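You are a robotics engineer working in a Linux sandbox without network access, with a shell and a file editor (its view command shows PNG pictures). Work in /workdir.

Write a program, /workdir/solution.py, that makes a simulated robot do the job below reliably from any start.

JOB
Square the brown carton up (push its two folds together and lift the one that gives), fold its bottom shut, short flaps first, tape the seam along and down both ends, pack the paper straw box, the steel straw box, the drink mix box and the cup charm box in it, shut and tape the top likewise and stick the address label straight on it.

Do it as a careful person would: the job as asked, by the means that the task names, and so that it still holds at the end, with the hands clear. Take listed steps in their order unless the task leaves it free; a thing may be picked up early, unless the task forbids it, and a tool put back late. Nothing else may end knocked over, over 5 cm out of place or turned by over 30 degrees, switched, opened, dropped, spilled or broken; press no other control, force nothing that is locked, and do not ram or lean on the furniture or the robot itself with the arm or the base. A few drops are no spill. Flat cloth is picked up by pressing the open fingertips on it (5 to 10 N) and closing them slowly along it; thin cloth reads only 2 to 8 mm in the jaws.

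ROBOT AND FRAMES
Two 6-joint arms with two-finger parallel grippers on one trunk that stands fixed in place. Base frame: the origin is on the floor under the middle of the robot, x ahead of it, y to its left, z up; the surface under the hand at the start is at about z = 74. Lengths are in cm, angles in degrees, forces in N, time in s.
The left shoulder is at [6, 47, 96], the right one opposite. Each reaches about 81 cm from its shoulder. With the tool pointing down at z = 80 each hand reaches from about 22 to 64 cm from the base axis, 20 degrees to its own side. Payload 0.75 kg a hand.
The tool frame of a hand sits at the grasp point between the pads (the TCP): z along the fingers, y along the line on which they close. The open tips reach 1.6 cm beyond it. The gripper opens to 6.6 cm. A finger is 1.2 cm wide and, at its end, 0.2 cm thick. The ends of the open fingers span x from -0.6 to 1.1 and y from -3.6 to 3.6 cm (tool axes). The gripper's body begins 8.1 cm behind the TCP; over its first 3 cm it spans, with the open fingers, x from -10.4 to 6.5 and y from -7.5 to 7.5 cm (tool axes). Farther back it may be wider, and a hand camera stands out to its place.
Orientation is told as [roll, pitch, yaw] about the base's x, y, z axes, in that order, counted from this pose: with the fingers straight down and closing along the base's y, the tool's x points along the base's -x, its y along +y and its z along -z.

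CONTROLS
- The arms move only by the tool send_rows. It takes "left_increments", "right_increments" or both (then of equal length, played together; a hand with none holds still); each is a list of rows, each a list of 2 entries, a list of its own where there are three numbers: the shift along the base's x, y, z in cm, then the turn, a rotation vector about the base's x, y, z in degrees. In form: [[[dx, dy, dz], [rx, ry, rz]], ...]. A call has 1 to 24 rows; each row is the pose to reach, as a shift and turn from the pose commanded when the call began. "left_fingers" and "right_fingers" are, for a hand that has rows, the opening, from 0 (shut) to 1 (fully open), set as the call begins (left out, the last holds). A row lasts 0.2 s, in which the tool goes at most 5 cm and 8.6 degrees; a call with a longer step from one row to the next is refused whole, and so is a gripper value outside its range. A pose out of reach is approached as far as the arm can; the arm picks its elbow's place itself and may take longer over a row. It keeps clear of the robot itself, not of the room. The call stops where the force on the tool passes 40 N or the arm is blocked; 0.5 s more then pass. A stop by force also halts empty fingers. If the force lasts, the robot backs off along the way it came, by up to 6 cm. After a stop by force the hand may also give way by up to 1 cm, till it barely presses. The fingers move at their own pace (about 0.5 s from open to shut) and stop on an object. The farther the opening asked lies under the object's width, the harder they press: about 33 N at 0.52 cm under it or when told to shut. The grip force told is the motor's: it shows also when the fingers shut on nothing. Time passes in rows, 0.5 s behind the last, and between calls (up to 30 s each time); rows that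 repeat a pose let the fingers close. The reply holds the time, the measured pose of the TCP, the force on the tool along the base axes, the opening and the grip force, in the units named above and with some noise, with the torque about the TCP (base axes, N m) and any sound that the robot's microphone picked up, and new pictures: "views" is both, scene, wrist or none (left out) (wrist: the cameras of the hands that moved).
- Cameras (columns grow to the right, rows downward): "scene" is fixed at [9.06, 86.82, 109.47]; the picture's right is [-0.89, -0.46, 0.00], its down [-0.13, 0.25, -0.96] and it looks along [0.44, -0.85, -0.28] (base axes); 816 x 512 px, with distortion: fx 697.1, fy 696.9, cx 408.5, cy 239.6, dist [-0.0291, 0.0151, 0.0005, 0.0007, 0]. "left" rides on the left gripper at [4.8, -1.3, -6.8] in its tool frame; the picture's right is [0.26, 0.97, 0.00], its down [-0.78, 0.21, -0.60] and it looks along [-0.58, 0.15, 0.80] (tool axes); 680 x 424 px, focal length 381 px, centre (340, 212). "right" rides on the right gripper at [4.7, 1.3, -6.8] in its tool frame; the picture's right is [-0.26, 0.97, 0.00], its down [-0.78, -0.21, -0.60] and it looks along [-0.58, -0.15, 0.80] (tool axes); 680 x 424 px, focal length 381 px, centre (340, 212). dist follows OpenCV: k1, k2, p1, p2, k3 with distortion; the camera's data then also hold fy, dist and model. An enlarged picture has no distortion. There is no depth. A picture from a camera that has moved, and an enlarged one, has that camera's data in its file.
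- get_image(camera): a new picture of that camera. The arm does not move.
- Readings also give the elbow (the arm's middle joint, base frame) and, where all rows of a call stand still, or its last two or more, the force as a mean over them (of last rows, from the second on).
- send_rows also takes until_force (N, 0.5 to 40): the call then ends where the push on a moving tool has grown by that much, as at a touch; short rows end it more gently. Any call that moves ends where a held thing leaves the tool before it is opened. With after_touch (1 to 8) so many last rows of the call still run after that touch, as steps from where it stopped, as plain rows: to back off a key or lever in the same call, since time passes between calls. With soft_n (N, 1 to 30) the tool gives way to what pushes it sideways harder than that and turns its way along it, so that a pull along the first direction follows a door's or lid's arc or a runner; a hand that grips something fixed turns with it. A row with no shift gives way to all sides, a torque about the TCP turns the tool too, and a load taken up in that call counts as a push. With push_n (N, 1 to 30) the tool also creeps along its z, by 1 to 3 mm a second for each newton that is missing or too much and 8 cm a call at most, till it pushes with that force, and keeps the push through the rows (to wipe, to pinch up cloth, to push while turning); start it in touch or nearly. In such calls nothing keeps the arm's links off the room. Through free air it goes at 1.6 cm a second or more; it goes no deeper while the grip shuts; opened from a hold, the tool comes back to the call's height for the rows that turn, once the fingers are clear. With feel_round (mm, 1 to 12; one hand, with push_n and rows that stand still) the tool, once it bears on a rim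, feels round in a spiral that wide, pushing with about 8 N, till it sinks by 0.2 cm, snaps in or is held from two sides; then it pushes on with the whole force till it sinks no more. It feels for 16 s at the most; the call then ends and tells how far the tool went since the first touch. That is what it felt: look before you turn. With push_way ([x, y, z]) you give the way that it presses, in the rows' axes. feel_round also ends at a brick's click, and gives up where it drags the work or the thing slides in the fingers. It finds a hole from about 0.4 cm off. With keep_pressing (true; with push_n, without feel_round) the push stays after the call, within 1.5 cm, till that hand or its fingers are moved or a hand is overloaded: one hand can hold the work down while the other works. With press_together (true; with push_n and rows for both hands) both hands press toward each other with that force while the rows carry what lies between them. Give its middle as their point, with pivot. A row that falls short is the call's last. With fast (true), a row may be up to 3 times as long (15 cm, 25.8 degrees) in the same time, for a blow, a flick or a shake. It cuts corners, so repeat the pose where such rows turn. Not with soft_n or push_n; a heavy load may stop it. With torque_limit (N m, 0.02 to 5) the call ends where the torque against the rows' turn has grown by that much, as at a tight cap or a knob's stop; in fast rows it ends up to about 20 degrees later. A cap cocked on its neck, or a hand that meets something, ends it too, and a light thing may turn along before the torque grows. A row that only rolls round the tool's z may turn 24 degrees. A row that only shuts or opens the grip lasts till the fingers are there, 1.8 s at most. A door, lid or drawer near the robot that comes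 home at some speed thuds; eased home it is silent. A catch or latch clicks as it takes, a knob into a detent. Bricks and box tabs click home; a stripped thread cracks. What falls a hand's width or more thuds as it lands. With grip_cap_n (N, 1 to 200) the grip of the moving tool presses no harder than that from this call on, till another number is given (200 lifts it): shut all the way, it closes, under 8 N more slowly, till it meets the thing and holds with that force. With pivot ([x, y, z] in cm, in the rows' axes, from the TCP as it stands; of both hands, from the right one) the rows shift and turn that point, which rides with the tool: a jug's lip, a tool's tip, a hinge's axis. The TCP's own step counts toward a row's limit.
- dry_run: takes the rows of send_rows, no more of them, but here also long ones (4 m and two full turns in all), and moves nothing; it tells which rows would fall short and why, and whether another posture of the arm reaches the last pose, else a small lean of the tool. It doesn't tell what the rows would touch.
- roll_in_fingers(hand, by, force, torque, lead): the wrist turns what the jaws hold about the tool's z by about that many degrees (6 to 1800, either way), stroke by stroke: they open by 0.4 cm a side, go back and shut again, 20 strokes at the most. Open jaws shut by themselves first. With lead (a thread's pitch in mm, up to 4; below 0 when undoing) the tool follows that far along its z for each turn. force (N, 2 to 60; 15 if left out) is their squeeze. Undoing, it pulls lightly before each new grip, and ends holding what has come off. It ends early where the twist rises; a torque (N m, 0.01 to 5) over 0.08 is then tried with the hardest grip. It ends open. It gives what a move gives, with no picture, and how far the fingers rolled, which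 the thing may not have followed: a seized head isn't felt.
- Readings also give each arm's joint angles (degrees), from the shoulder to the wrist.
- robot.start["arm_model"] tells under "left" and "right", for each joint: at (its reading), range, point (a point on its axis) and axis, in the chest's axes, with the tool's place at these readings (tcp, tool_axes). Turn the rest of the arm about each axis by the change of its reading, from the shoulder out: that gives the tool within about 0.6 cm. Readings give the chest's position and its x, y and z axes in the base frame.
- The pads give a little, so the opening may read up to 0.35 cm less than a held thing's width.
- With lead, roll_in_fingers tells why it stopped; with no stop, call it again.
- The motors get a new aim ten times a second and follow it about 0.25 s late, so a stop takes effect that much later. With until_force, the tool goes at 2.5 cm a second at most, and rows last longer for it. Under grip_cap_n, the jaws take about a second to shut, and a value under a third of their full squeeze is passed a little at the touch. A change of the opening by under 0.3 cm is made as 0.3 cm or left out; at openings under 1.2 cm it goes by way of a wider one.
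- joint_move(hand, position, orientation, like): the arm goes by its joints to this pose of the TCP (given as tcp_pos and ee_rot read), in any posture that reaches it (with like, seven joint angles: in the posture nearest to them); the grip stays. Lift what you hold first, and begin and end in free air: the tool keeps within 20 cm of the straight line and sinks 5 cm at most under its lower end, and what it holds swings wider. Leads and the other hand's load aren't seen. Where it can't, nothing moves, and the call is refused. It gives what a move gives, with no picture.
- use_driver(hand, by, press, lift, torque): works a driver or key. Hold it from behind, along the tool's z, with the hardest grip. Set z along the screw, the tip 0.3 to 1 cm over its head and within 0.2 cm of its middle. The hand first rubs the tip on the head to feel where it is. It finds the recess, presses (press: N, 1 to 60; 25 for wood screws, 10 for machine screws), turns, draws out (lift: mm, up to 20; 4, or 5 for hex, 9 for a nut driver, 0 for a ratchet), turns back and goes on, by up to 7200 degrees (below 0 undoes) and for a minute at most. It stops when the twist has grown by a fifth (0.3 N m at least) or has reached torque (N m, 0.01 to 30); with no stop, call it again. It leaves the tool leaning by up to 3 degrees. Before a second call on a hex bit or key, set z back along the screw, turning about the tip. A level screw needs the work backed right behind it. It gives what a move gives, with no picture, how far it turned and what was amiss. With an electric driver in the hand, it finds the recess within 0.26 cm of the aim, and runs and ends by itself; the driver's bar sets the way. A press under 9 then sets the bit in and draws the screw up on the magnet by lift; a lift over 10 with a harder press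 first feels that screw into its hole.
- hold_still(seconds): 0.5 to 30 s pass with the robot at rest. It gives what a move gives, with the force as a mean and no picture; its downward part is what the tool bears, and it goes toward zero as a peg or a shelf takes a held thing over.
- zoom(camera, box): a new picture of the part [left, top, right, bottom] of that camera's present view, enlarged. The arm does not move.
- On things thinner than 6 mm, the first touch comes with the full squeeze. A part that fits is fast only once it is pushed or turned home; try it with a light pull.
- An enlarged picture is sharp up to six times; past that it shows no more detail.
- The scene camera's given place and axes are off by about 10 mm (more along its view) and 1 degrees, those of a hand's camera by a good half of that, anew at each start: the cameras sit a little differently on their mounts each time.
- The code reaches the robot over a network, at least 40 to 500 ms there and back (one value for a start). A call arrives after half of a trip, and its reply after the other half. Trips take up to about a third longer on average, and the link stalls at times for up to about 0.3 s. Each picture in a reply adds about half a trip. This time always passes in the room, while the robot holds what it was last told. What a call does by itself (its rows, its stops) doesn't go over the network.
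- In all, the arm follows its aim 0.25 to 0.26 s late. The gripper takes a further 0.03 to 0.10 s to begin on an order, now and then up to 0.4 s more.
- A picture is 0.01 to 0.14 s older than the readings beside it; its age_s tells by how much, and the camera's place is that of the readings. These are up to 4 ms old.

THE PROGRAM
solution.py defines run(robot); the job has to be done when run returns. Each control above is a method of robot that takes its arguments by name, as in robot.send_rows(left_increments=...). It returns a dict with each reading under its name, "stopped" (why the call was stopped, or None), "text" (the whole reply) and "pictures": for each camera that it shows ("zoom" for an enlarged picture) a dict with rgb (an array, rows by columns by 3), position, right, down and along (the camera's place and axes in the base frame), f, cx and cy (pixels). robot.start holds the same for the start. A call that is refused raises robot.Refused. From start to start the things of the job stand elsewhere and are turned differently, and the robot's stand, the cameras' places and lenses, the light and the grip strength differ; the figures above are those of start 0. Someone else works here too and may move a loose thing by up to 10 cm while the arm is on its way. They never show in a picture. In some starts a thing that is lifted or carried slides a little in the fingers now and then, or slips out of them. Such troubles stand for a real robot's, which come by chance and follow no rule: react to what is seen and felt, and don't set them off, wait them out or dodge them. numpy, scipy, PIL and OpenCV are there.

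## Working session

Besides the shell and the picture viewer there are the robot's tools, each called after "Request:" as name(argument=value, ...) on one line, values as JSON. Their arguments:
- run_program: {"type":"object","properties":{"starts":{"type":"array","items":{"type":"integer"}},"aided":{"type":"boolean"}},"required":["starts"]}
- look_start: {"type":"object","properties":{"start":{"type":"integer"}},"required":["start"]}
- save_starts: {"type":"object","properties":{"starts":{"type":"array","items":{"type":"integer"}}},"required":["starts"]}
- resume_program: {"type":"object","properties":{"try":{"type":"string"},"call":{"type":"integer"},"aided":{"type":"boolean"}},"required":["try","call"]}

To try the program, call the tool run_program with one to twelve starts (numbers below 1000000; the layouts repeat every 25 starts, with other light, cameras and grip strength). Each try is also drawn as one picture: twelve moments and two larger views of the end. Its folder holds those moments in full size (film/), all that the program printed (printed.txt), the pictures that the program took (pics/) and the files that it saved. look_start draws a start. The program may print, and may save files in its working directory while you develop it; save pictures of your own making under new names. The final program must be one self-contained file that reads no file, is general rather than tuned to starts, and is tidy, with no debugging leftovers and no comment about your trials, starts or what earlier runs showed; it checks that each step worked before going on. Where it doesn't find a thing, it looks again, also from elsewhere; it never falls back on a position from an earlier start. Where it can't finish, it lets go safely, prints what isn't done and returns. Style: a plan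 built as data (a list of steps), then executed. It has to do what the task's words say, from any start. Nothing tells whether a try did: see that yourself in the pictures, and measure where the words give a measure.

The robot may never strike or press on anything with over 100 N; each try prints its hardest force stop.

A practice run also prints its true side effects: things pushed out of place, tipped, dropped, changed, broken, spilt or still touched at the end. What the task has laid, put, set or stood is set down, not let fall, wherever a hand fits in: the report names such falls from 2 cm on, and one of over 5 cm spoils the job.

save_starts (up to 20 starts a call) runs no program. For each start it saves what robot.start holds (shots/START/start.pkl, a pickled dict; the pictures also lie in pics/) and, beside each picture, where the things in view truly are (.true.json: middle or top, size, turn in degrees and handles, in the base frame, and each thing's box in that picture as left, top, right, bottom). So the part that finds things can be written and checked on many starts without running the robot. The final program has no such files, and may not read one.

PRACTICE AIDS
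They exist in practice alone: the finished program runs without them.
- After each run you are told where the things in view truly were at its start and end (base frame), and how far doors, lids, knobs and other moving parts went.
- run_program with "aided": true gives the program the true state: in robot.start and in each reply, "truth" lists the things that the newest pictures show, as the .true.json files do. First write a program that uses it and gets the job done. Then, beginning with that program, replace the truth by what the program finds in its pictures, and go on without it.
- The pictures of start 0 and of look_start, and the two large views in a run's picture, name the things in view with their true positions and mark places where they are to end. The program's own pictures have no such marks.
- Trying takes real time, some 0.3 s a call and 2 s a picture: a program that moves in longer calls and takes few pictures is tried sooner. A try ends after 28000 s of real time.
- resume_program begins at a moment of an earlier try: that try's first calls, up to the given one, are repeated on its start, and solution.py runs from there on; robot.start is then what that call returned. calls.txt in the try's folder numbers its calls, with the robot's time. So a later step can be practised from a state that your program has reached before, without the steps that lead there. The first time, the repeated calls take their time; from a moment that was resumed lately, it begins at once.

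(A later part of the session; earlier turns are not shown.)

View /workdir/m.png

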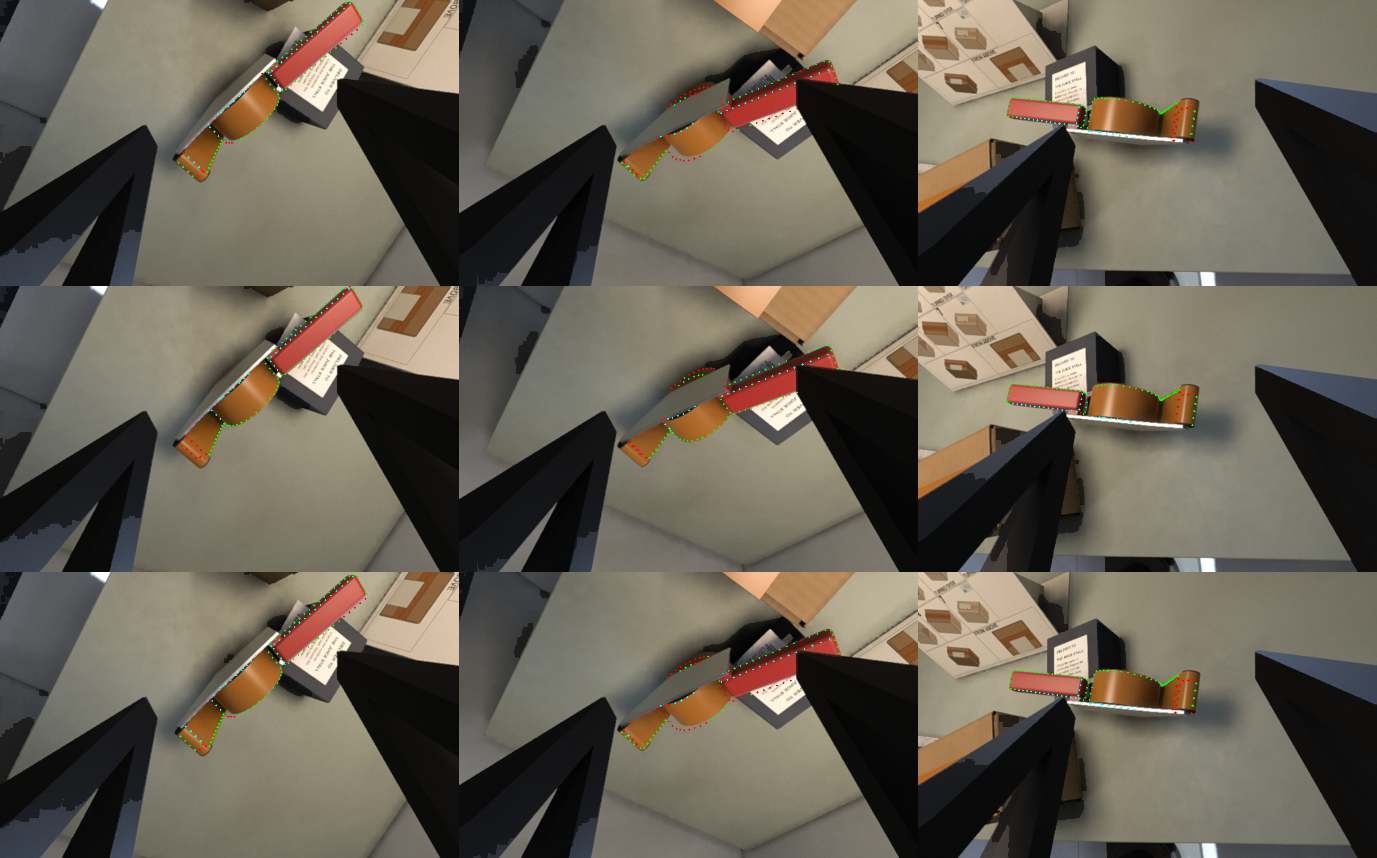

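```bash
cd /workdir; wc -l dev/p*.py; cat dev/p7_tape.py
```

```text
   153 dev/p0_math.py
   261 dev/p1_rig.py
   265 dev/p2_sight.py
   135 dev/p3_things.py
   102 dev/p4_eyes.py
   147 dev/p5_job.py
   255 dev/p6_fold.py
   254 dev/p7_tape.py
   145 dev/p8_pack.py
   123 dev/p8z_label.py
   104 dev/p9_plan.py
  1944 total


# ---------------------------------------------------------------- taping

END, TOP = LENGTH / 2 + BOARD, HEIGHT / 2 + BOARD / 2  # the carton's outer faces, from its middle
GUN_GRASP = Pose((-7.7, -1.75, -0.3), aim(-Z, -X))
PAD = vec(0.55, 0, 0.8)  # the point of the tool about which a held thing swings
# The roller's way: y and z on the carton, the face's normal, the gun's slant, the force and the room left.
LEFT_LEG = [(END, 0.2, 0, 10, 0, 1), (END, 0.2, 0, 10, 0, 0.4), (END, 0.2, 0, 9, 7), (END, 0.2, 0, 9, 7), (END, 2.3, 0, 10, 7),
            (END, 4.4, 0, 12, 7), (END, 4.6, 0, 13, 0, 0.8), (END, TOP, 50, 15, 0, 1.2),
            (9.8, TOP, 90, 17, 0, 0.7), (9.8, TOP, 90, 17, 10), (9.8, TOP, 90, 17, 0, 0.7),  # it hops the edge, lest it drag the carton
            (8.5, TOP, 90, 19, 0, 0.7), (8.5, TOP, 90, 19, 10), (8.5, TOP, 90, 19, 10), (6, TOP, 90, 22, 10), (3, TOP, 90, 26, 10),
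            (0, TOP, 90, 30, 10)]
MIDWAY = [(-1, TOP, 90, 40, 0, 1), (-1, TOP, 90, 40, 0, 0.5), (-1, TOP, 90, 40, 10), (-1, TOP, 90, 40, 10)]
RIGHT_LEG = [(-4, TOP, 90, 38, 10), (-7, TOP, 90, 40, 10), (-10.4, TOP, 90, 40, 10), (-10.4, TOP, 90, 40, 0, 1),
             (-END, TOP, 135, 48, 0, 2.2), (-END, 2.7, 180, 52, 0, 2.3), (-END, 3, 180, 54, 0, 0.8), (-END, 3.3, 180, 54, 7),
             (-END, 3.3, 180, 54, 7), (-END, 1.2, 180, 54, 7), (-END, -0.8, 180, 54, 7)]


def gun_hold(numbers):
    """The tool's pose in the gun's frame: a place, and turns about the gun's x, y (the swing in the fingers) and z."""
    return Pose(numbers[:3], turn(numbers[3:] * vec(1, 0, 1)) @ turn(Y, -numbers[4]) @ GUN_GRASP.r)


def fit_hold(views, tool, carton):
    """How the gun hangs in the fingers, with each picture aligned on the carton, and how well they bear that out."""
    def gun(numbers):
        return hanging_gun_blocks(tool @ gun_hold(numbers[:6]).inv())

    def build(numbers):
        blocks = gun(numbers) + carton.blocks()
        return [(Camera(view.camera.pose + shift, view.camera.focus, view.camera.centre), blocks)
                for view, shift in zip(views, numbers[6:].reshape(-1, 3))]

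    def overlap(numbers):
        return sum(view.slide_score(gun(numbers), tool.p, np.zeros((1, 3)))[0] for view in views)

    rough = max((vec(along, -1.6, -0.9, 0, swing, 0) for along in (-9, -11, -13) for swing in range(78, 140, 3)), key=overlap)
    shifts = np.ones(3 * len(views))
    numbers, _, support = fit_edges(views, build, vec(*rough, *0 * shifts), vec(1.5, 0.25, 0.6, 2, 5, 1.2, *0.4 * shifts))
    dbg('hold', numbers=numbers.round(1), support=support, views=views, built=build(numbers), score=round(overlap(numbers), 2))  # DEV
    return gun_hold(numbers[:6]), overlap(numbers) / len(views)


def gun_on(roller, slant):
    """The hanging gun with its roller at a point, the handle slanting toward the robot's right."""
    axes = turn(X, slant) @ np.column_stack([-Z, Y, X])
    return Pose(roller - axes @ GUN_ROLLER, axes)


def shows_tape(view, at, y, z, normal):
    """Whether the seam is more strongly coloured at (y, z) on the carton than the card on both sides of it."""
    points = at @ vec(*[(x, y, z) for x in (-5, -1.1, 1.1, 5)])
    pixels = view.camera.project(points)[None]
    strength = sample(cv2.blur((view.chroma * np.exp(-1j * np.radians(COLOURS["tape"][0]))).real.astype(np.float32), (5, 5)), pixels)[0]
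    facing = unit(view.camera.pose.p - points[1]) @ at.r @ normal > 0.25
    if facing: print(f'{strength[1:3].min():.2f}/{strength[[0, 3]].max():.2f}', end=' ')  # DEV
    return facing and strength[1:3].min() > max(0.3, 1.3 * strength[[0, 3]].max())


class Taping(Folding):
    """The steps with the tape gun."""

    def slide_carton(self, y, slack=1.5):
        """Take the standing carton between the open hands and slide it to its place, square to the robot.

        Only fingertips that stand square to a wall have a hold on it, so the hand with more room lies level.
        """
        def clamp(at, room, force=0, lift=0):
            return {hand: Push(at @ at_tip(vec(0, side * (END + room), 3 + lift), lean(-side * Y, 85 if hand == flat and not lift else 45)),
                               -side * force * at.r[:, 1]) for hand, side in SIDE.items()}

        rig, goal = self.rig, self.work_place(y, self.carton.pose.p[2] - TABLE, np.eye(3))
        for attempt in range(4):
            off = goal.inv() @ self.carton.upright()
            if abs(off.p[0]) < max(1.3, slack / 2) and abs(off.p[1]) < slack and abs(off.yaw) < 1 + 2 * slack:
                return
            if attempt == 3:
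                raise Trouble("the carton does not slide into place")
            flat = "left" if max(y, self.carton.pose.p[1]) < self.goods_edge - 27 else "right"
            self.approach(lambda: clamp(self.carton.upright(), 4, lift=11), dict(left=FULL_GAP, right=FULL_GAP))
            at = self.carton.upright()
            rig.move(**clamp(at, 2), rest=1)
            rig.settle(*HANDS)
            rig.move(**clamp(at, 0), step=1)
            rig.move(**clamp(at, 0, 16), rest=1)
            rig.move(**clamp(goal, 0, 16), step=1.2, spin=2.5, rest=2)
            rig.move(**clamp(goal, 0), rest=1)
            rig.move(**clamp(goal, 2.5), step=1.5)
            rig.move(**clamp(goal, 4, lift=11))
            self.set_carton(self.carton.moved(goal @ at.inv() @ self.carton.pose))
            self.find_carton()

    def take_gun(self):
        """Raise the handle round the nose, so that the gun swings in the fingers till it hangs like a pen."""
        def grasp_of(gun):
            face = np.sign(gun.r[2, 2])
            return Pose(gun @ (GUN_GRASP.p * vec(1, 1, face)), aim(-Z + gun.r[:, 1] * gun.r[2, 1], -face * gun.r[:, 0]))

        rig = self.rig
        if "tape gun" in self.lost:
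            self.gun = self.find_fallen("tape gun", "right", gun_blocks, [Pose((0, 0, TABLE + GUN_REST), turn(X, over)) for over in (0, 180)])
        gun = self.gun = self.hover("right", gun_blocks, self.gun, lambda at: grasp_of(at) + 15 * Z, self.find_gun)
        self.gun_home = self.gun_home or gun
        face, across, propped = np.sign(gun.r[2, 2]), unit(np.cross(Z, gun.r[:, 0])), -np.degrees(np.arcsin(gun.r[2, 0]))
        grasp, nose = grasp_of(gun), gun @ (GUN_NOSE * vec(1, 1, face))
        rig.move(right=grasp + 4.5 * Z, rest=1, gaps=dict(right=5))
        rig.settle("right")
        rig.move(right=grasp, step=2, rest=1)
        rig.grip(right=0)
        if not 1.6 < rig.right.gap < 2.8:
            raise Trouble("the gun's handle is not between the fingers")
        self.held, self.hold = "tape gun", gun_hold(vec(-9, -1.6, -0.9, 0, 110, 0))
        rig.move(right=[Pose(grasp.turned(turn(across, angle), nose).p, grasp.r) for angle in np.linspace(0, 55 - propped, 5)[1:]],
                 step=1.5, rest=1)
        rig.right.load = (10 * Z, GUN_WEIGHT)
        high = rig.right.goal + 13 * Z - 10 * np.cross(across, Z)
        rig.move(right=[high, high.turned(turn(across, -40 * (face > 0)), high.p)], step=2, spin=4, rest=3)
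        if np.any(self.gun_home.gap(gun) > vec(12, 40)):
            rig.travel(right=Pose(self.gun_home @ vec(-8, 0, 33), lean(X, 40)))

    def fetch_gun(self):
        """Put the gun back if it has slipped out."""
        if "tape gun" in self.lost or np.any(self.gun_home.gap(self.gun) > vec(12, 20)):
            self.take_gun()
            self.put_gun()

    def put_gun(self):
        """Stand the nose where it lay and lower the handle round it, so that the gun swings back in the fingers."""
        def tilted(angle):
            return home.turned(turn(home.r[:, 1], angle), home @ GUN_NOSE) + 0.5 * sind(angle) * Z

        def lowered(angle):
            axes = first.toward(home @ GUN_GRASP, 1 - angle / 72).r
            return Pose(tilted(angle) @ (self.hold @ PAD) - axes @ PAD, axes)

        rig, home = self.rig, self.gun_home
        first = tilted(72) @ self.hold
        rig.move(right=[first + max(12, rig.right.goal.p[2] - first.p[2]) * Z, first + 4 * Z], step=3, spin=5, rest=1)
        rig.settle("right")
        rig.move(right=first, step=1, rest=1)
        gsee(self, 'nose')  # DEV
        rig.right.load = None
        rig.move(right=[lowered(angle) for angle in range(64, -1, -8)], step=1.2, spin=4, rest=2)
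        gsee(self, 'laid')  # DEV
        self.held = None
        rig.grip(right=5)
        rig.move(right=rig.right.goal + 14 * Z)
        self.lost["tape gun"] = home.p
        self.gun = self.find_gun(home)
        del self.lost["tape gun"]
        if np.any(home.gap(self.gun) > vec(3.5, 20)):
            raise Trouble("the gun is not back in its place")

    def rolling(self, at, y, z, normal, slant, force=0, room=0):
        """The tool's goal for the roller on the carton at (y, z), whose face there looks `normal` degrees from left to up."""
        away = vec(0, cosd(normal), sind(normal))
        gun = at @ gun_on(vec(0, y, z) + (ROLLER_RADIUS + room) * away, slant)
        tool, push = gun @ self.hold, -force * at.r @ away
        twist = (np.cross(push, gun @ GUN_ROLLER - tool.p) + np.cross(GUN_WEIGHT * Z, gun @ GUN_ROLL - tool.p)) @ at.r[:, 0] / 100
        flex = np.sign(twist) * np.interp(abs(twist), [0.3, 0.8, 1.5], [0, 5.5, 6.3])
        return Push(tool.turned(turn(at.r[:, 0], -flex), tool.p), push, self.hold.inv() @ GUN_ROLLER)

    def sight_gun(self, clearance):
        """Hold the gun over the seam and see from the left how it hangs."""
        rig, before = self.rig, self.carton.pose
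        self.eyes.look("left", before.p, -55, 52, 48)
        if not self.carton_is_there() and np.any(before.gap(self.carton.pose) > vec(2, 6)):
            raise Trouble("the carton has left the place for taping")
        at = self.carton.upright()
        over = self.rolling(at, -3, TOP, 90, 35, room=clearance)
        rig.move(right=[rig.right.goal + max(0, over.p[2] + 2 - rig.right.goal.p[2]) * Z, over], step=3, spin=5, rest=2)
        views = []
        for heading, dip in [(-65, 30), (-88, 26), (-110, 28), (-80, 45), (-100, 40)]:
            views.append(self.eyes.look("left", at @ vec(0, -4, TOP + clearance + 3), heading, dip, 38, rolls=(-20, 0, 20, 160, 180, 200)))
            if len(views) > 2:
                hold, match = fit_hold(views, rig.right.pose, self.carton)
                if match > 0.2:
                    self.hold = hold
                    gsee(self, 'sighted')  # DEV
                    return
        raise Trouble("the gun is not seen in the hand")

    def stroke(self, at, points):
        """Roll through points on the carton, making up at each for the soft arm's straying and for the face's true depth."""
        arm, strayed, depth = self.rig.right, 0.0, 0.0
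        for y, z, normal, slant, force, *room in points:
            goal = self.rolling(at, y, z, normal, slant, force, *room)
            inward, depth = -at.r @ vec(0, cosd(normal), sind(normal)), depth if force else 0.0
            self.rig.move(right=Push(goal - strayed * at.r[:, 0] + depth * inward, goal.force, goal.point), step=0.7, spin=2.5, rest=1)
            miss = arm.pose @ goal.point - goal @ goal.point
            strayed = np.clip(strayed + 0.8 * miss @ at.r[:, 0], -2, 2)
            depth = np.clip(depth + 0.8 * (miss @ inward - depth), -1.5, 2) if force else 0.0
            gsee(self, f"{(round(y,1),round(z,1),force)} d={depth:.1f} {self.rig.heard[6:]}"); self.rig.heard = ''  # DEV

    def tear_off(self, at):
        """Draw the gun up from the right end until the tape parts at the blade."""
        self.rig.move(right=[self.rolling(at, -END, -0.8, 180, 52, room=2.5), self.rolling(at, -END, TOP + 4, 180, 40, room=5),
                             self.rolling(at, -END, TOP + 8, 180, 35, room=5)], step=1.2, spin=4, rest=1)
        print('  heard', self.rig.heard); self.rig.heard = ''  # DEV

    def tack_seam(self, end):
        """With the long flaps held down, tape the right half of the seam, which keeps them shut."""
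        def holder(height):
            return at @ at_tip(vec(0, 6.5, TOP + height), lean(-Y, 41))

        flaps = [(wall, end) for wall in LONG]
        if min(self.carton.flaps[flap] for flap in flaps) > 78:
            return
        self.sight_gun(8)
        rig, at = self.rig, self.carton.upright()
        rig.move(right=self.rolling(at, -7, TOP, 90, 42, room=8), spin=5)
        rig.travel(left=[holder(8.5), holder(0)])
        rig.settle("left")
        rig.move(left=[holder(0.3), Push(holder(0.3), -13 * Z)], step=1.2, rest=1)
        rig.move(right=self.rolling(at, -1, TOP, 90, 40, room=2.5), step=2)
        self.stroke(at, MIDWAY + RIGHT_LEG)
        self.tear_off(at)
        rig.move(left=[holder(0.3), holder(8.5)], step=1.5)
        self.set_carton(self.carton.bent({(wall, end): 90 for wall in WALLS}))
        self.find_carton(flaps, ["left"])
        if min(self.carton.flaps[flap] for flap in flaps) < 78:
            raise Trouble("the tape does not hold the flaps")

    def tape_seam(self):
        """One strip up the left end, along the seam and down the right end, with the carton held beside the seam."""
        def holder(height):
            return at @ at_tip(vec(-5.5, 5, TOP + height), lean(turn(Z, -25) @ X, 47) @ turn(Z, 30))

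        self.sight_gun(4)
        rig, at = self.rig, self.carton.upright()
        rig.move(right=self.rolling(at, -7, TOP, 90, 42, room=6), spin=5)
        rig.travel(left=[holder(5), holder(0)], gaps=dict(left=0))
        rig.settle("left")
        rig.move(left=[holder(0.7), Push(holder(0.7), -23 * Z)], step=1, rest=1)
        rig.move(right=[self.rolling(at, END, TOP, 90, 20, room=3), self.rolling(at, END, TOP, 0, 13, room=2.5),
                        self.rolling(at, END, 0.5, 0, 10, room=2)], step=2, spin=4)
        self.stroke(at, LEFT_LEG + RIGHT_LEG)
        self.tear_off(at)
        rig.move(left=[holder(0.7), holder(6)], step=1.5)

    def check_tape(self):
        """Look along the seam from both ends: it has to show the tape's colour all the way and down both walls."""
        self.find_carton()
        at = self.carton.upright()
        spots = [(y, TOP, Z) for y in range(-10, 11, 2)] + [(side * END, z, side * Y) for side in (-1, 1) for z in (4, 3, 2)]
        for heading, dip in [(90, 42), (65, 32), (110, 55)]:
            for hand in HANDS:
                view = self.eyes.look(hand, at @ (3 * Z), -SIDE[hand] * heading, dip, 37)
                spots = [spot for spot in spots if not shows_tape(view, at, *spot)]
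                print('  bare', hand, [(round(y), round(z)) for y, z, _ in spots]); view and cv2.imwrite(f"t{DEV['n']}.png", view.rgb[:, :, ::-1])  # DEV
            if not spots:
                return
        raise Trouble("the tape does not cover the seam and both ends")
```

```bash
cd /workdir; cat dev/p5_job.py; cat dev/p9_plan.py
```

```text
# ---------------------------------------------------------------- keeping track of the things

class Bench:
    """What is known of the things on the table, and how it is found out."""

    def __init__(self, robot):
        self.rig = Rig(robot)
        self.eyes = Eyes(self.rig)
        self.carton = self.gun = self.gun_home = self.label = None
        self.held = None  # the name of what is being carried
        self.lost = {}  # for each thing that has slipped out, where that happened
        self.hold, self.droop = None, 0.0  # how the gun or the label hangs in the right hand
        self.goods, self.goods_edge = {}, np.inf  # where the boxes were last seen, and how far to the left they begin
        self.sizes = {name: size for name, (size, _) in GOODS.items()}  # as they lie

    def search(self, what, hand, blocks_at, pose, sights, reach, swing, least=0.6):
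        """Look for a thing from one (heading, dip, distance) after another until it is found."""
        for sight in sights:
            view = self.eyes.look(hand, pose.p, *sight)
            found, _, support = place([view], blocks_at, pose, reach, swing)
            dbg(what, pose=found, support=support, views=[view], built=[(view.camera, blocks_at(found))])  # DEV
            if support > least:
                return found
        raise Trouble(f"the {what} was not found")

    def find_fallen(self, what, hand, blocks_at):
        """Find a thing that has slipped out, however it lies."""
        views, target = [], vec(*self.lost[what][:2], TABLE + 3)
        for sights in ([(0, 72, 44), (-50, 55, 44), (50, 55, 44)], [(-90, 50, 40), (90, 50, 40)], [(0, 45, 50), (25, 80, 52)]):
            views += [self.eyes.look(hand, target, *sight) for sight in sights]
            found, support = locate(views, blocks_at, target)
            dbg(what, pose=found, support=support, views=views, built=[(v.camera, blocks_at(found)) for v in views], up=found.r[2])  # DEV
            if support > 0.45:
                del self.lost[what]
                return found
            target[:2] += np.clip(found.p[:2] - target[:2], -12, 12)
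        raise Trouble(f"the {what} has slipped out and was not found")

    def calibrate(self):
        self.rig.travel(**PARK, gaps=dict(left=FULL_GAP, right=FULL_GAP))
        sights = [(-50, 62, 50), (-70, 55, 52), (-30, 55, 52)]
        rough = self.search("flat carton", "left", lambda pose: flat_carton(pose).blocks(), level((46, -7, TABLE), 0),
                            sights, 20, 36, least=0.25)
        self.carton = flat_carton(self.eyes.calibrate(rough))

    def survey(self):
        middle = self.carton.pose.p
        self.label = self.find_label(level((middle[0] + 9, middle[1] - 24, FEEDER_TOP), 0))
        self.rig.right_limit = self.label.p[1] - 44
        self.gun = self.find_gun(level((self.label.p[0] - 9, self.label.p[1] - 17, TABLE + GUN_REST), 0))
        self.rig.travel(right=PARK["right"])
        for name, (size, _) in GOODS.items():
            self.goods[name] = level((middle[0], middle[1] + 40, TRAY_FLOOR + size[2] / 2), 0)
        self.find_goods(list(GOODS))
        self.goods_edge = min(pose.p[1] for pose in self.goods.values())
        self.rig.travel(left=PARK["left"])

    def find_label(self, near):
        sights = [(20, 70, 36), (0, 55, 34), (50, 60, 38)]
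        return self.search("label", "right", label_blocks, near, sights, 14, 30)

    def find_gun(self, near):
        sights = [(0, 78, 38), (-30, 60, 38), (30, 60, 42)]
        return self.search("tape gun", "right", gun_blocks, near, sights, 14, 36)

    def find_goods(self, names):
        """Find boxes near where they were last seen; a box that glare or a finger hides gets another look."""
        missing = list(names)
        for sight in [(0, 72, 36), (-45, 58, 36), (45, 58, 36), (0, 50, 40)]:
            view = self.eyes.look("left", np.mean([self.goods[name].p for name in missing], axis=0), *sight)
            for name in list(missing):
                pose, _, support = place([view], partial(goods_blocks, name, self.sizes[name]), self.goods[name], 18, 36)
                dbg(name, pose=pose, support=support, views=[view], built=[(view.camera, goods_blocks(name, self.sizes[name], pose))])  # DEV
                if support > 0.55:
                    self.goods[name] = pose
                    missing.remove(name)
            if not missing:
                return
        raise Trouble(f"the {missing[0]} was not found")

    def hover(self, hand, blocks_at, pose, standoff, find):
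        """Bring the open hand to its standoff at a thing, which may be moved meanwhile, and return the thing's pose."""
        for _ in range(3):
            self.rig.travel(**{hand: standoff(pose)}, gaps={hand: FULL_GAP})
            view = self.eyes.shoot(hand)
            found, _, support = place([view], blocks_at, pose, 11, 6)
            dbg('hover', pose=found, support=support, views=[view], built=[(view.camera, blocks_at(found))])  # DEV
            if support > 0.35 and np.all(pose.gap(found) < vec(1.5, 6)):
                return found
            before, pose = pose, find(pose)
            if np.all(before.gap(pose) < vec(0.7, 4)):
                self.rig.travel(**{hand: standoff(pose)})
                return pose
        raise Trouble("a thing does not stay where it is")

    def set_carton(self, carton):
        self.carton = carton
        self.rig.ceiling = max(FEEDER_TOP, *((b.pose @ (CORNERS * b.half))[:, 2].max() for b in carton.blocks())) + 2.5

    def find_carton(self, loose=(), hands=HANDS):
        """Look at the carton from both sides, and from elsewhere while the pictures leave doubt."""
        guesses = [(self.carton, 3, 8), (self.carton, 12, 30)]
        if abs(self.carton.pose.r[2, 2]) < 0.5:
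            guesses += [(self.carton.opened(opening), 8, 18) for opening in (2, 25, 40, 55, 70, 85)]
        best, views = (None, 0), []
        for heading, dip in [(55, 52), (30, 62), (80, 45)]:
            for hand in hands:
                views.append(self.eyes.look(hand, self.carton.pose.p, -SIDE[hand] * heading, dip, 48))
            for guess in guesses:
                best = max(best, fit_carton(views, *guess, loose), key=lambda fit: fit[1])
                sure = best[1] > (0.47 if np.all(self.carton.pose.gap(best[0].pose) < vec(2, 6)) else 0.6)
                if sure:
                    break
            dbg('carton', carton=best[0], support=best[1], views=views, built=[(v.camera, best[0].blocks()) for v in views])  # DEV
            if sure:
                break
        if best[1] < 0.38:
            raise Trouble("the carton was not found")
        self.set_carton(best[0])

    def carton_is_there(self):
        """A glance from where the hands stand. If the carton has been moved, it is looked for anew."""
        free = [hand for hand in HANDS if self.rig.arms[hand].gap > FULL_GAP - 0.5]
        views = [self.eyes.shoot(hand) for hand in free]
        for reach, enough in ((0, 0.4), (11, 0.25)):
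            carton, support = fit_carton(views, self.carton, reach, 0)
            dbg('glance', carton=carton, support=support, views=views, built=[(v.camera, carton.blocks()) for v in views])  # DEV
            if support > enough and np.all(self.carton.pose.gap(carton.pose) < vec(1.2, 4)):
                return True
        self.find_carton(hands=free)
        return False

    def approach(self, standoffs, gaps):
        """Bring the hands to the poses that standoffs() gives for the carton, which may be moved meanwhile."""
        for attempt in range(3):
            before, goals = self.carton.pose, standoffs()
            self.rig.travel(**goals, gaps={hand: FULL_GAP for hand in goals})
            if self.carton_is_there():
                break
            if np.all(before.gap(self.carton.pose) < vec(1, 4)):
                self.rig.travel(**standoffs())
                break
        else:
            raise Trouble("the carton does not stay where it is")
        self.rig.grip(rows=2, **gaps)


# ---------------------------------------------------------------- the plan

# A stage that goes wrong is begun anew, unless its proof shows it done; its steps pass over what they find done.
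Stage = namedtuple("Stage", "name steps proof needed", defaults=(None, True))


def shutting(end, y, slack):
    folding = [("slide_carton", y, slack), ("fold_short_flaps", end), ("fold_long_flaps", end), ("crease_long_flaps", end)]
    taping = [("slide_carton", -18), ("take_gun",), ("tack_seam", end), ("tape_seam",), ("put_gun",)]
    return [Stage(f"fold the {end} shut", folding),
            Stage(f"tape the {end}", taping, proof=("check_tape",)),
            Stage(f"have the gun back in its place after the {end}", [("fetch_gun",)], needed=False)]


PLAN = [
    Stage("find the things", [("calibrate",), ("survey",)]),
    Stage("square the carton up", [("align",), ("open_carton",), ("square_carton",)]),
    Stage("stand it bottom up", [("stand_carton",)]),
    *shutting("bottom", -5, 6),
    Stage("turn it over", [("turn_over",)]),
    Stage("spread its top flaps", [("splay_flaps",)]),
    *[Stage(f"pack the {name}", [("take_box", name), ("stow_box", name)], proof=("check_packed", name)) for name in STOWAGE],
    *shutting("top", -1, 2.6),
    Stage("stick the label on", [("take_label",), ("sight_label",), ("stick_label",)]),
    Stage("press the label down", [("press_label",), ("check_label",)]),
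]
ATTEMPTS = 4


class Job(Labelling):
    """Carries the plan out."""

    def withdraw(self):
        """Let go of the card, back the hands out of the work and lay down the gun or a box that they carry."""
        rig = self.rig
        busy = "left" if self.held in GOODS else self.held and "right"
        if busy and self.held != "label" and rig.arms[busy].gap < 1:
            self.lost[self.held] = rig.arms[busy].pose @ (10 * Z * (busy == "right"))
            self.held = busy = rig.right.load = None
        for hand, arm in rig.arms.items():
            pose = Pose(arm.goal.p, arm.goal.r)
            if hand != busy and (pose @ HAND_OUTLINE)[:, 2].min() < rig.ceiling:
                rig.move(**{hand: pose}, gaps={hand: min(arm.gap + 1.5, FULL_GAP)}, rest=2, grip_cap_n=200)
                pose = pose @ Pose(-5 * Z)
            rig.move(**{hand: [pose, rig.lifted(arm, pose, 4 * (hand == busy))]}, step=2)
        if self.held == "tape gun":
            rig.travel(left=PARK["left"])
            self.put_gun()
        elif self.held in GOODS:
            self.return_box()

    def review(self):
        """See how the carton is now."""
        if self.carton:
            standing = abs(self.carton.pose.r[2, 2]) > 0.9
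            upper = "top" if self.carton.pose.r[2, 2] > 0 else "bottom"
            self.find_carton([(wall, upper) for wall in WALLS if standing], ["left"] if self.held else HANDS)

    def works(self, steps):
        try:
            for name, *arguments in steps:
                if dev_step(self, name, arguments): continue  # DEV
                getattr(self, name)(*arguments)
        except (Trouble, self.rig.robot.Refused) as trouble:
            print(f"  {trouble}")
            dev_trouble(self, trouble)  # DEV
            return False
        return True

    def do_stage(self, stage):
        proof = [stage.proof] if stage.proof else []
        for attempt in range(ATTEMPTS):
            if attempt and not self.works([("withdraw",), ("review",)]):
                continue
            if attempt and proof and self.works(proof) or self.works(stage.steps + proof):
                return True
        return False

    def finish(self):
        """Let go of everything and take the hands clear."""
        for _ in range(2):
            self.works([("withdraw",)])
            if self.held == "label":
                self.works([("return_label",)])
            if not self.held and self.works([("park",)]):
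                return

    def park(self):
        self.rig.travel(**PARK)


def run(robot):
    job, undone = Job(robot), [stage.name for stage in PLAN]
    for stage in PLAN:
        if dev_stage(stage.name): undone.remove(stage.name); continue  # DEV
        print(stage.name)
        if job.do_stage(stage):
            undone.remove(stage.name)
        elif stage.needed or not job.works([("withdraw",)]):
            break
    job.finish()
    print("Not done: " + "; ".join(undone) + "." if undone else "The job is done.")
```

```bash
cd /workdir; cat dev/p8_pack.py; cat dev/p3_things.py
```

```text
# ---------------------------------------------------------------- packing

# Where each box goes across the carton, the hand's roll, and the box that it lies on. The ends stay low for the flaps.
STOWAGE = {"paper straw box": (-2.7, 9, None), "steel straw box": (2.7, -9, None),
           "drink mix box": (3.2, -12, "steel straw box"), "cup charm box": (-3.0, 10, "paper straw box")}
CARTON_FLOOR = TABLE + 0.72


class Packing(Taping):
    """The steps that fill the carton."""

    def turn_over(self):
        """Lift the carton between the open hands, roll it round its length and set it on its taped bottom.

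        The fingertips hold only while they stand nearly square to the end walls.
        """
        def clamp(at, roll, room=0.0, force=0):
            rolled, tilt = at @ Pose(r=turn(Y, -roll)), np.interp(roll, [0, 50, 130, 180], [9, 0, 0, -4])
            return {hand: Push(rolled @ at_tip(vec(0, side * (END + room), -1.9), lean(-side * Y, 90 - tilt, Z)),
                               -side * force * at.r[:, 1]) for hand, side in SIDE.items()}

        def carry(legs, **pace):
            rig.move(**{hand: [clamp(*leg, force=25)[hand] for leg in legs] for hand in HANDS}, **pace)

        rig = self.rig
        if self.carton.pose.r[2, 2] > 0.9:
            return
        self.slide_carton(max(self.carton.pose.p[1], self.gun.p[1] + 36))
        goal = Pose((37, min(0, self.goods_edge - 28), TABLE + TOP))
        rolls = [(goal + np.interp(roll, [60, 120, 180], [13.5, 11, 4.5]) * Z, roll) for roll in range(0, 181, 15)]
        self.approach(lambda: {hand: [clamp(self.carton.upright() + 14 * Z, 0, 5)[hand]] + [clamp(*leg)[hand] for leg in rolls]
                               for hand in HANDS}, dict(left=FULL_GAP, right=FULL_GAP))
        at = self.carton.upright()
        rig.move(**clamp(at + 1.5 * Z, 0, 2), rest=1)
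        rig.settle(*HANDS)
        rig.move(**clamp(at, 0, 0.3), step=1)
        carry([(at, 0)], rest=2)
        carry([(at + 5.5 * Z, 0), *rolls, (goal + 1.5 * Z, 180)], step=1.5, spin=5)
        carry([(goal - 0.1 * Z, 180)], step=0.7, rest=2)
        rig.move(**clamp(goal, 180), rest=1)
        rig.move(**clamp(goal + Z, 180, 2), step=1)
        rig.move(**clamp(goal + 16 * Z, 180, 4))
        self.set_carton(self.carton.moved(goal @ Pose(r=turn(Y, 180)) @ at.inv() @ self.carton.pose))
        self.find_carton()

    def splay_flaps(self):
        """Bend the long top flaps outward, both at once, so that the hand fits between them."""
        def push(hand, angle):
            side = SIDE[hand] * self.carton.upright().r[:, 1]
            return at_tip(self.carton.flap(walls[hand], "top", angle) @ vec(0, 0.6, 5), lean(-side, 29))

        def both(angles, back=0):
            return {hand: [push(hand, angle) @ Pose(-back * Z) for angle in angles] for hand in HANDS}

        self.slide_carton(np.clip(self.goods_edge - 18, -2, 0), 2.5)
        rig, walls = self.rig, dict(zip(HANDS, self.carton.sides()[2:]))
        flaps = [(wall, "top") for wall in LONG]
        first = max(self.carton.flaps[flap] for flap in flaps) + 22
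        self.approach(self.over_ends, dict(left=0, right=0))
        rig.move(**both([first], 8))
        rig.move(**both([first]), rest=1)
        rig.settle(*HANDS)
        rig.move(**both(np.linspace(first, -112, 16)), step=1.5, rest=15)
        rig.move(**both(range(-105, -20, 10)), step=2)
        rig.move(**both([-25], 10))
        self.set_carton(self.carton.bent(dict.fromkeys(flaps, -50)))
        self.find_carton(flaps)
        if max(self.carton.flaps[flap] for flap in flaps) > -42:
            raise Trouble("a long flap has sprung back")

    def stowed(self, name):
        """The pose in which a box is let go in the carton."""
        across, roll, under = STOWAGE[name]
        height = CARTON_FLOOR + (self.sizes[under][2] if under else 0) + self.sizes[name][2] / 2 + 0.2
        return self.carton.upright() @ Pose((across, 0, height - self.carton.pose.p[2]), turn(Y, roll) @ turn(Z, -90))

    def box_grasp(self, name):
        return at_tip((self.sizes[name][2] / 2 - 1.5) * Z, lean(X, 11))

    def take_box(self, name):
        def find(_):
            self.find_goods([name])
            return self.goods[name]

        rig, size = self.rig, GOODS[name][0]
        self.eyes.look("right", self.carton.pose.p, 55, 52, 48)
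        if name in self.lost:
            lyings = [Pose((0, 0, TRAY_FLOOR + size[k] / 2), turn(X, 90 * (k == 1))) for k in (2, 1)]
            fallen = self.find_fallen(name, "left", partial(goods_blocks, name, size), lyings)
            on_side = abs(fallen.r[2, 1]) > abs(fallen.r[2, 2])
            up, along = fallen.r[:, 1 if on_side else 2], fallen.r[:, 0] * np.sign(fallen.r[0, 0])
            self.goods[name], self.sizes[name] = Pose(fallen.p, aim(up * np.sign(up[2]), along)), size[[0, 2, 1]] if on_side else size
        size = self.sizes[name]
        box = self.goods[name] = self.hover("left", partial(goods_blocks, name, size), self.goods[name],
                                            lambda at: level(at.p, at.yaw) @ at_tip(vec(-7.5, 0, 13), lean(X, 0)), find)
        grasp = box @ self.box_grasp(name)
        rig.move(left=grasp + 3.5 * Z, rest=1, gaps=dict(left=size[1] + 1.9))
        rig.settle("left")
        rig.move(left=grasp, step=1.5, rest=1)
        rig.grip(rows=8, left=0, grip_cap_n=12)
        if abs(rig.left.gap - size[1]) > 0.6:
            self.lost[name] = box.p
            raise Trouble(f"the {name} is not between the fingers")
        self.held = name

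    def stow_box(self, name):
        """Set the box into the carton, rolled a little toward the middle so that the hand clears the wall."""
        def stowed(height=0.0):
            return self.stowed(name) @ Pose(height * Z) @ self.box_grasp(name)

        def above():
            return self.carton.upright() @ level((-1, 1, TOP + FLAP + 2 + size[2] / 2), -90) @ self.box_grasp(name)

        rig, size = self.rig, self.sizes[name]
        rig.move(left=[rig.left.goal + 5 * Z, Pose((*rig.left.goal.p[:2], above().p[2]), rig.left.goal.r), above()], step=3, rest=1)
        if not self.carton_is_there():
            rig.move(left=above(), step=3, rest=1)
        rig.move(left=[stowed(8), stowed(4)], step=2, rest=1)
        rig.settle("left")
        rig.move(left=stowed(), step=1, rest=1)
        print('  gap', rig.left.gap, (rig.left.pose.p - stowed().p).round(1))  # DEV
        self.held = None
        rig.grip(left=size[1] + 0.6, grip_cap_n=200)
        rig.move(left=[stowed(2), stowed(8), above()], step=2, rest=1)

    def return_box(self):
        """Set the box that the hand carries down where it was taken."""
        rig, grasp = self.rig, self.goods[self.held] @ self.box_grasp(self.held)
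        rig.move(left=[Pose((*grasp.p[:2], rig.left.goal.p[2]), grasp.r), grasp + 3 * Z], step=3, rest=1)
        rig.move(left=grasp, step=1, rest=1)
        self.held = None
        rig.grip(left=rig.left.gap + 1.5, grip_cap_n=200)
        rig.move(left=rig.lifted(rig.left, grasp), step=2)

    def check_packed(self, name):
        near, blocks_at = self.stowed(name), partial(goods_blocks, name, self.sizes[name])
        for sight, reach, swing in [((-90, 80, 32), 3, 8), ((-60, 68, 34), 7, 90), ((-120, 68, 34), 7, 90)]:
            view = self.eyes.look("left", near.p, *sight)
            found, _, support = place([view], blocks_at, level(near.p - 0.2 * Z, near.yaw), reach, swing)
            dbg(name, pose=found, support=support, views=[view], built=[(view.camera, blocks_at(found))])  # DEV
            if support > 0.3 and np.all(np.abs(self.carton.upright().inv() @ found.p)[:2] < vec(WIDTH, LENGTH) / 2 - 1):
                return
        raise Trouble(f"the {name} is not seen in the carton")


# ---------------------------------------------------------------- the carton

LENGTH, WIDTH, HEIGHT, FLAP, BOARD = 21.0, 14.0, 9.6, 7.0, 0.36
WALLS = ("front", "left", "back", "right")
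LONG, SHORT = ("front", "back"), ("left", "right")
ENDS = {"bottom": -1, "top": 1}


class Carton:
    """The carton's own frame: x toward its left wall, y toward its back wall, z from its bottom to its top.

    `opening` is the angle between the front and the end walls (0 flat, 90 square); flaps count from
    0 (in line with the wall) to 90 (shut).
    """

    def __init__(self, pose, opening=90.0, flaps=None):
        self.pose, self.opening = pose, opening
        self.flaps = dict(flaps or {(wall, end): 0.0 for wall in WALLS for end in ENDS})

    def wall(self, name):
        """A frame in the middle of the wall's board: x along the wall, y inward, z toward the top."""
        across = vec(-cosd(self.opening), sind(self.opening), 0)
        middle, along = {"front": (-WIDTH / 2 * across, X), "left": (LENGTH / 2 * X, across),
                         "back": (WIDTH / 2 * across, -X), "right": (-LENGTH / 2 * X, -across)}[name]
        inward = np.cross(Z, along)
        return self.pose @ Pose(middle - inward * BOARD / 2, np.column_stack([along, inward, Z]))

    def flap(self, wall, end, angle=None):
        """A frame in the middle of the flap's crease: x along it, y to the inner face, z to the free edge."""
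        sign = ENDS[end]
        crease = Pose(Z * sign * (HEIGHT / 2 - (BOARD if wall in SHORT else 0)), np.diag([sign, 1, sign]))
        return self.wall(wall) @ crease @ Pose(r=turn(X, -(self.flaps[wall, end] if angle is None else angle)))

    def blocks(self):
        parts = []
        for name in WALLS:
            wall, half = self.wall(name), (LENGTH if name in LONG else WIDTH) / 2
            parts.append(Block(wall, (-half, -BOARD / 2, -HEIGHT / 2), (half, BOARD / 2, HEIGHT / 2), "card"))
            half -= BOARD
            parts += [Block(self.flap(name, end), (-half, -BOARD / 2, 0), (half, BOARD / 2, FLAP), "card") for end in ENDS]
        return parts

    def moved(self, pose):
        return Carton(pose, self.opening, self.flaps)

    def opened(self, opening):
        """The same carton at another opening, its front wall where it was."""
        shift = vec(cosd(self.opening) - cosd(opening), sind(opening) - sind(self.opening), 0) * WIDTH / 2
        return Carton(self.pose @ Pose(shift), opening, self.flaps)

    def bent(self, flaps):
        return Carton(self.pose, self.opening, {**self.flaps, **flaps})

    def upright(self):
        """For a standing carton: the level frame in its middle with x away from the robot and y along the seam."""
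        return level(self.pose.p, wrap(self.pose.yaw - 90, 180))

    def sides(self):
        """For a standing carton: the walls on the robot's left and right, the near one and the far one."""
        return SHORT[::int(np.sign(self.pose.r[1, 0]))] + LONG[::int(np.sign(self.pose.r[0, 1]))]

    def footing(self):
        """For a carton that lies on its front wall: the level frame on the table under that wall's middle."""
        return level((*self.wall("front").p[:2], TABLE), self.pose.yaw - 90)


def fit_carton(views, known, reach, swing, loose=()):
    """Fit the carton's place and opening to pictures, and the angles of the flaps that are named as loose."""
    def model(pose, opening, *angles):
        return known.moved(pose).opened(opening).bent(dict(zip(loose, angles)))

    def blocks(*numbers):
        return model(*numbers).blocks()

    def agreement(angles):
        trusts = [view.edge_matches(blocks(pose, *angles), view.camera, 4)[4] for view in views]
        return (np.concatenate(trusts) - 0.3).sum() - 0.03 * np.abs(angles - expected).sum()

    expected = vec(known.opening, *(known.flaps[flap] for flap in loose))
    give_way = 6 if known.opening > 10 else 0.3
    pose, angles, support = place(views, lambda at, opening: blocks(at, opening, *expected[1:]), known.pose, reach, swing,
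                                  expected[:1], [give_way])
    angles = vec(*angles, *expected[1:])
    for flap in np.eye(len(angles), dtype=bool)[1:]:
        angles = max((np.where(flap, angle, angles) for angle in range(-80, 106, 5)), key=agreement)
    if loose:
        pose, angles, support = place(views, blocks, pose, 0, 0, angles, [give_way] + [6] * len(loose))
    return model(pose, *angles), support


def flat_carton(pose):
    """The folded carton whose middle lies at a level pose, its top flaps toward that pose's x."""
    return Carton(pose @ Pose((0, 0, 0.6), np.column_stack([Y, Z, X])), 2.0)


# ---------------------------------------------------------------- the tape gun, the goods and the label

GUN_ROLL, GUN_ROLLER, GUN_NOSE = vec(3.76, 1.09, 0), vec(14.05, -4.9, 0.2), vec(14.5, -5, -2.9)
GUN_REST, GUN_WEIGHT, ROLLER_RADIUS = 2.9, 4.9, 1.25
GOODS = {"steel straw box": (vec(16, 4, 2.4), "blue"), "paper straw box": (vec(16, 4, 3.2), "red"),
         "drink mix box": (vec(7, 4.5, 3.6), "orange"), "cup charm box": (vec(6, 4.5, 3), "purple")}
TRAY_FLOOR = TABLE + 0.4
LABEL, FEEDER_TOP = vec(11.4, 7.6, 0.02), TABLE + 7.5


def disc(frame, radius, low, high, colour):
    half = radius * vec(cosd(15), sind(15)) * 1.01
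    return [Block(frame @ level((0, 0, 0), a), (*-half, low), (*half, high), colour) for a in range(0, 180, 30)]


def gun_blocks(pose, roll="card"):
    """The gun lies on its side: x from the handle to the nose, y from the roller to the tape roll."""
    axle = pose @ Pose(GUN_ROLL)
    handle = Block(pose, (-15.05, -2.7, -1.6), (-2.1, -0.68, 1.6), "red")
    return [handle] + disc(axle, 5.42, -2.15, 2.65, roll) + disc(axle, 3.8, -2.25, 2.75, "red")


def hanging_gun_blocks(pose):
    """The gun with its grey side plate and the tape that runs from its roll round the roller to the blade."""
    def ribbon(first, last):
        length, heading = np.linalg.norm(last - first), atand(*(last - first)[::-1])
        return Block(pose @ level((*first, 0), heading), (0, -0.05, -2.15), (length, 0.05, 2.65), "tape")

    plate = [Block(pose, (-2.6, -3.4, -3), (7, 2, -2.35), None), Block(pose @ level((6, -0.7, 0), -28), (0, -2.2, -3), (10, 2, -2.35), None)]
    return gun_blocks(pose, "tape") + plate + [ribbon(vec(8.64, 3.44), vec(12.92, -5.44)), ribbon(vec(15, -4), vec(12.6, -2.1))]


def goods_blocks(name, size, pose):
    return [Block(pose, -size / 2, size / 2, GOODS[name][1])]


def label_blocks(pose):
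    return [Block(pose, -LABEL / 2, LABEL / 2, "white")]
```

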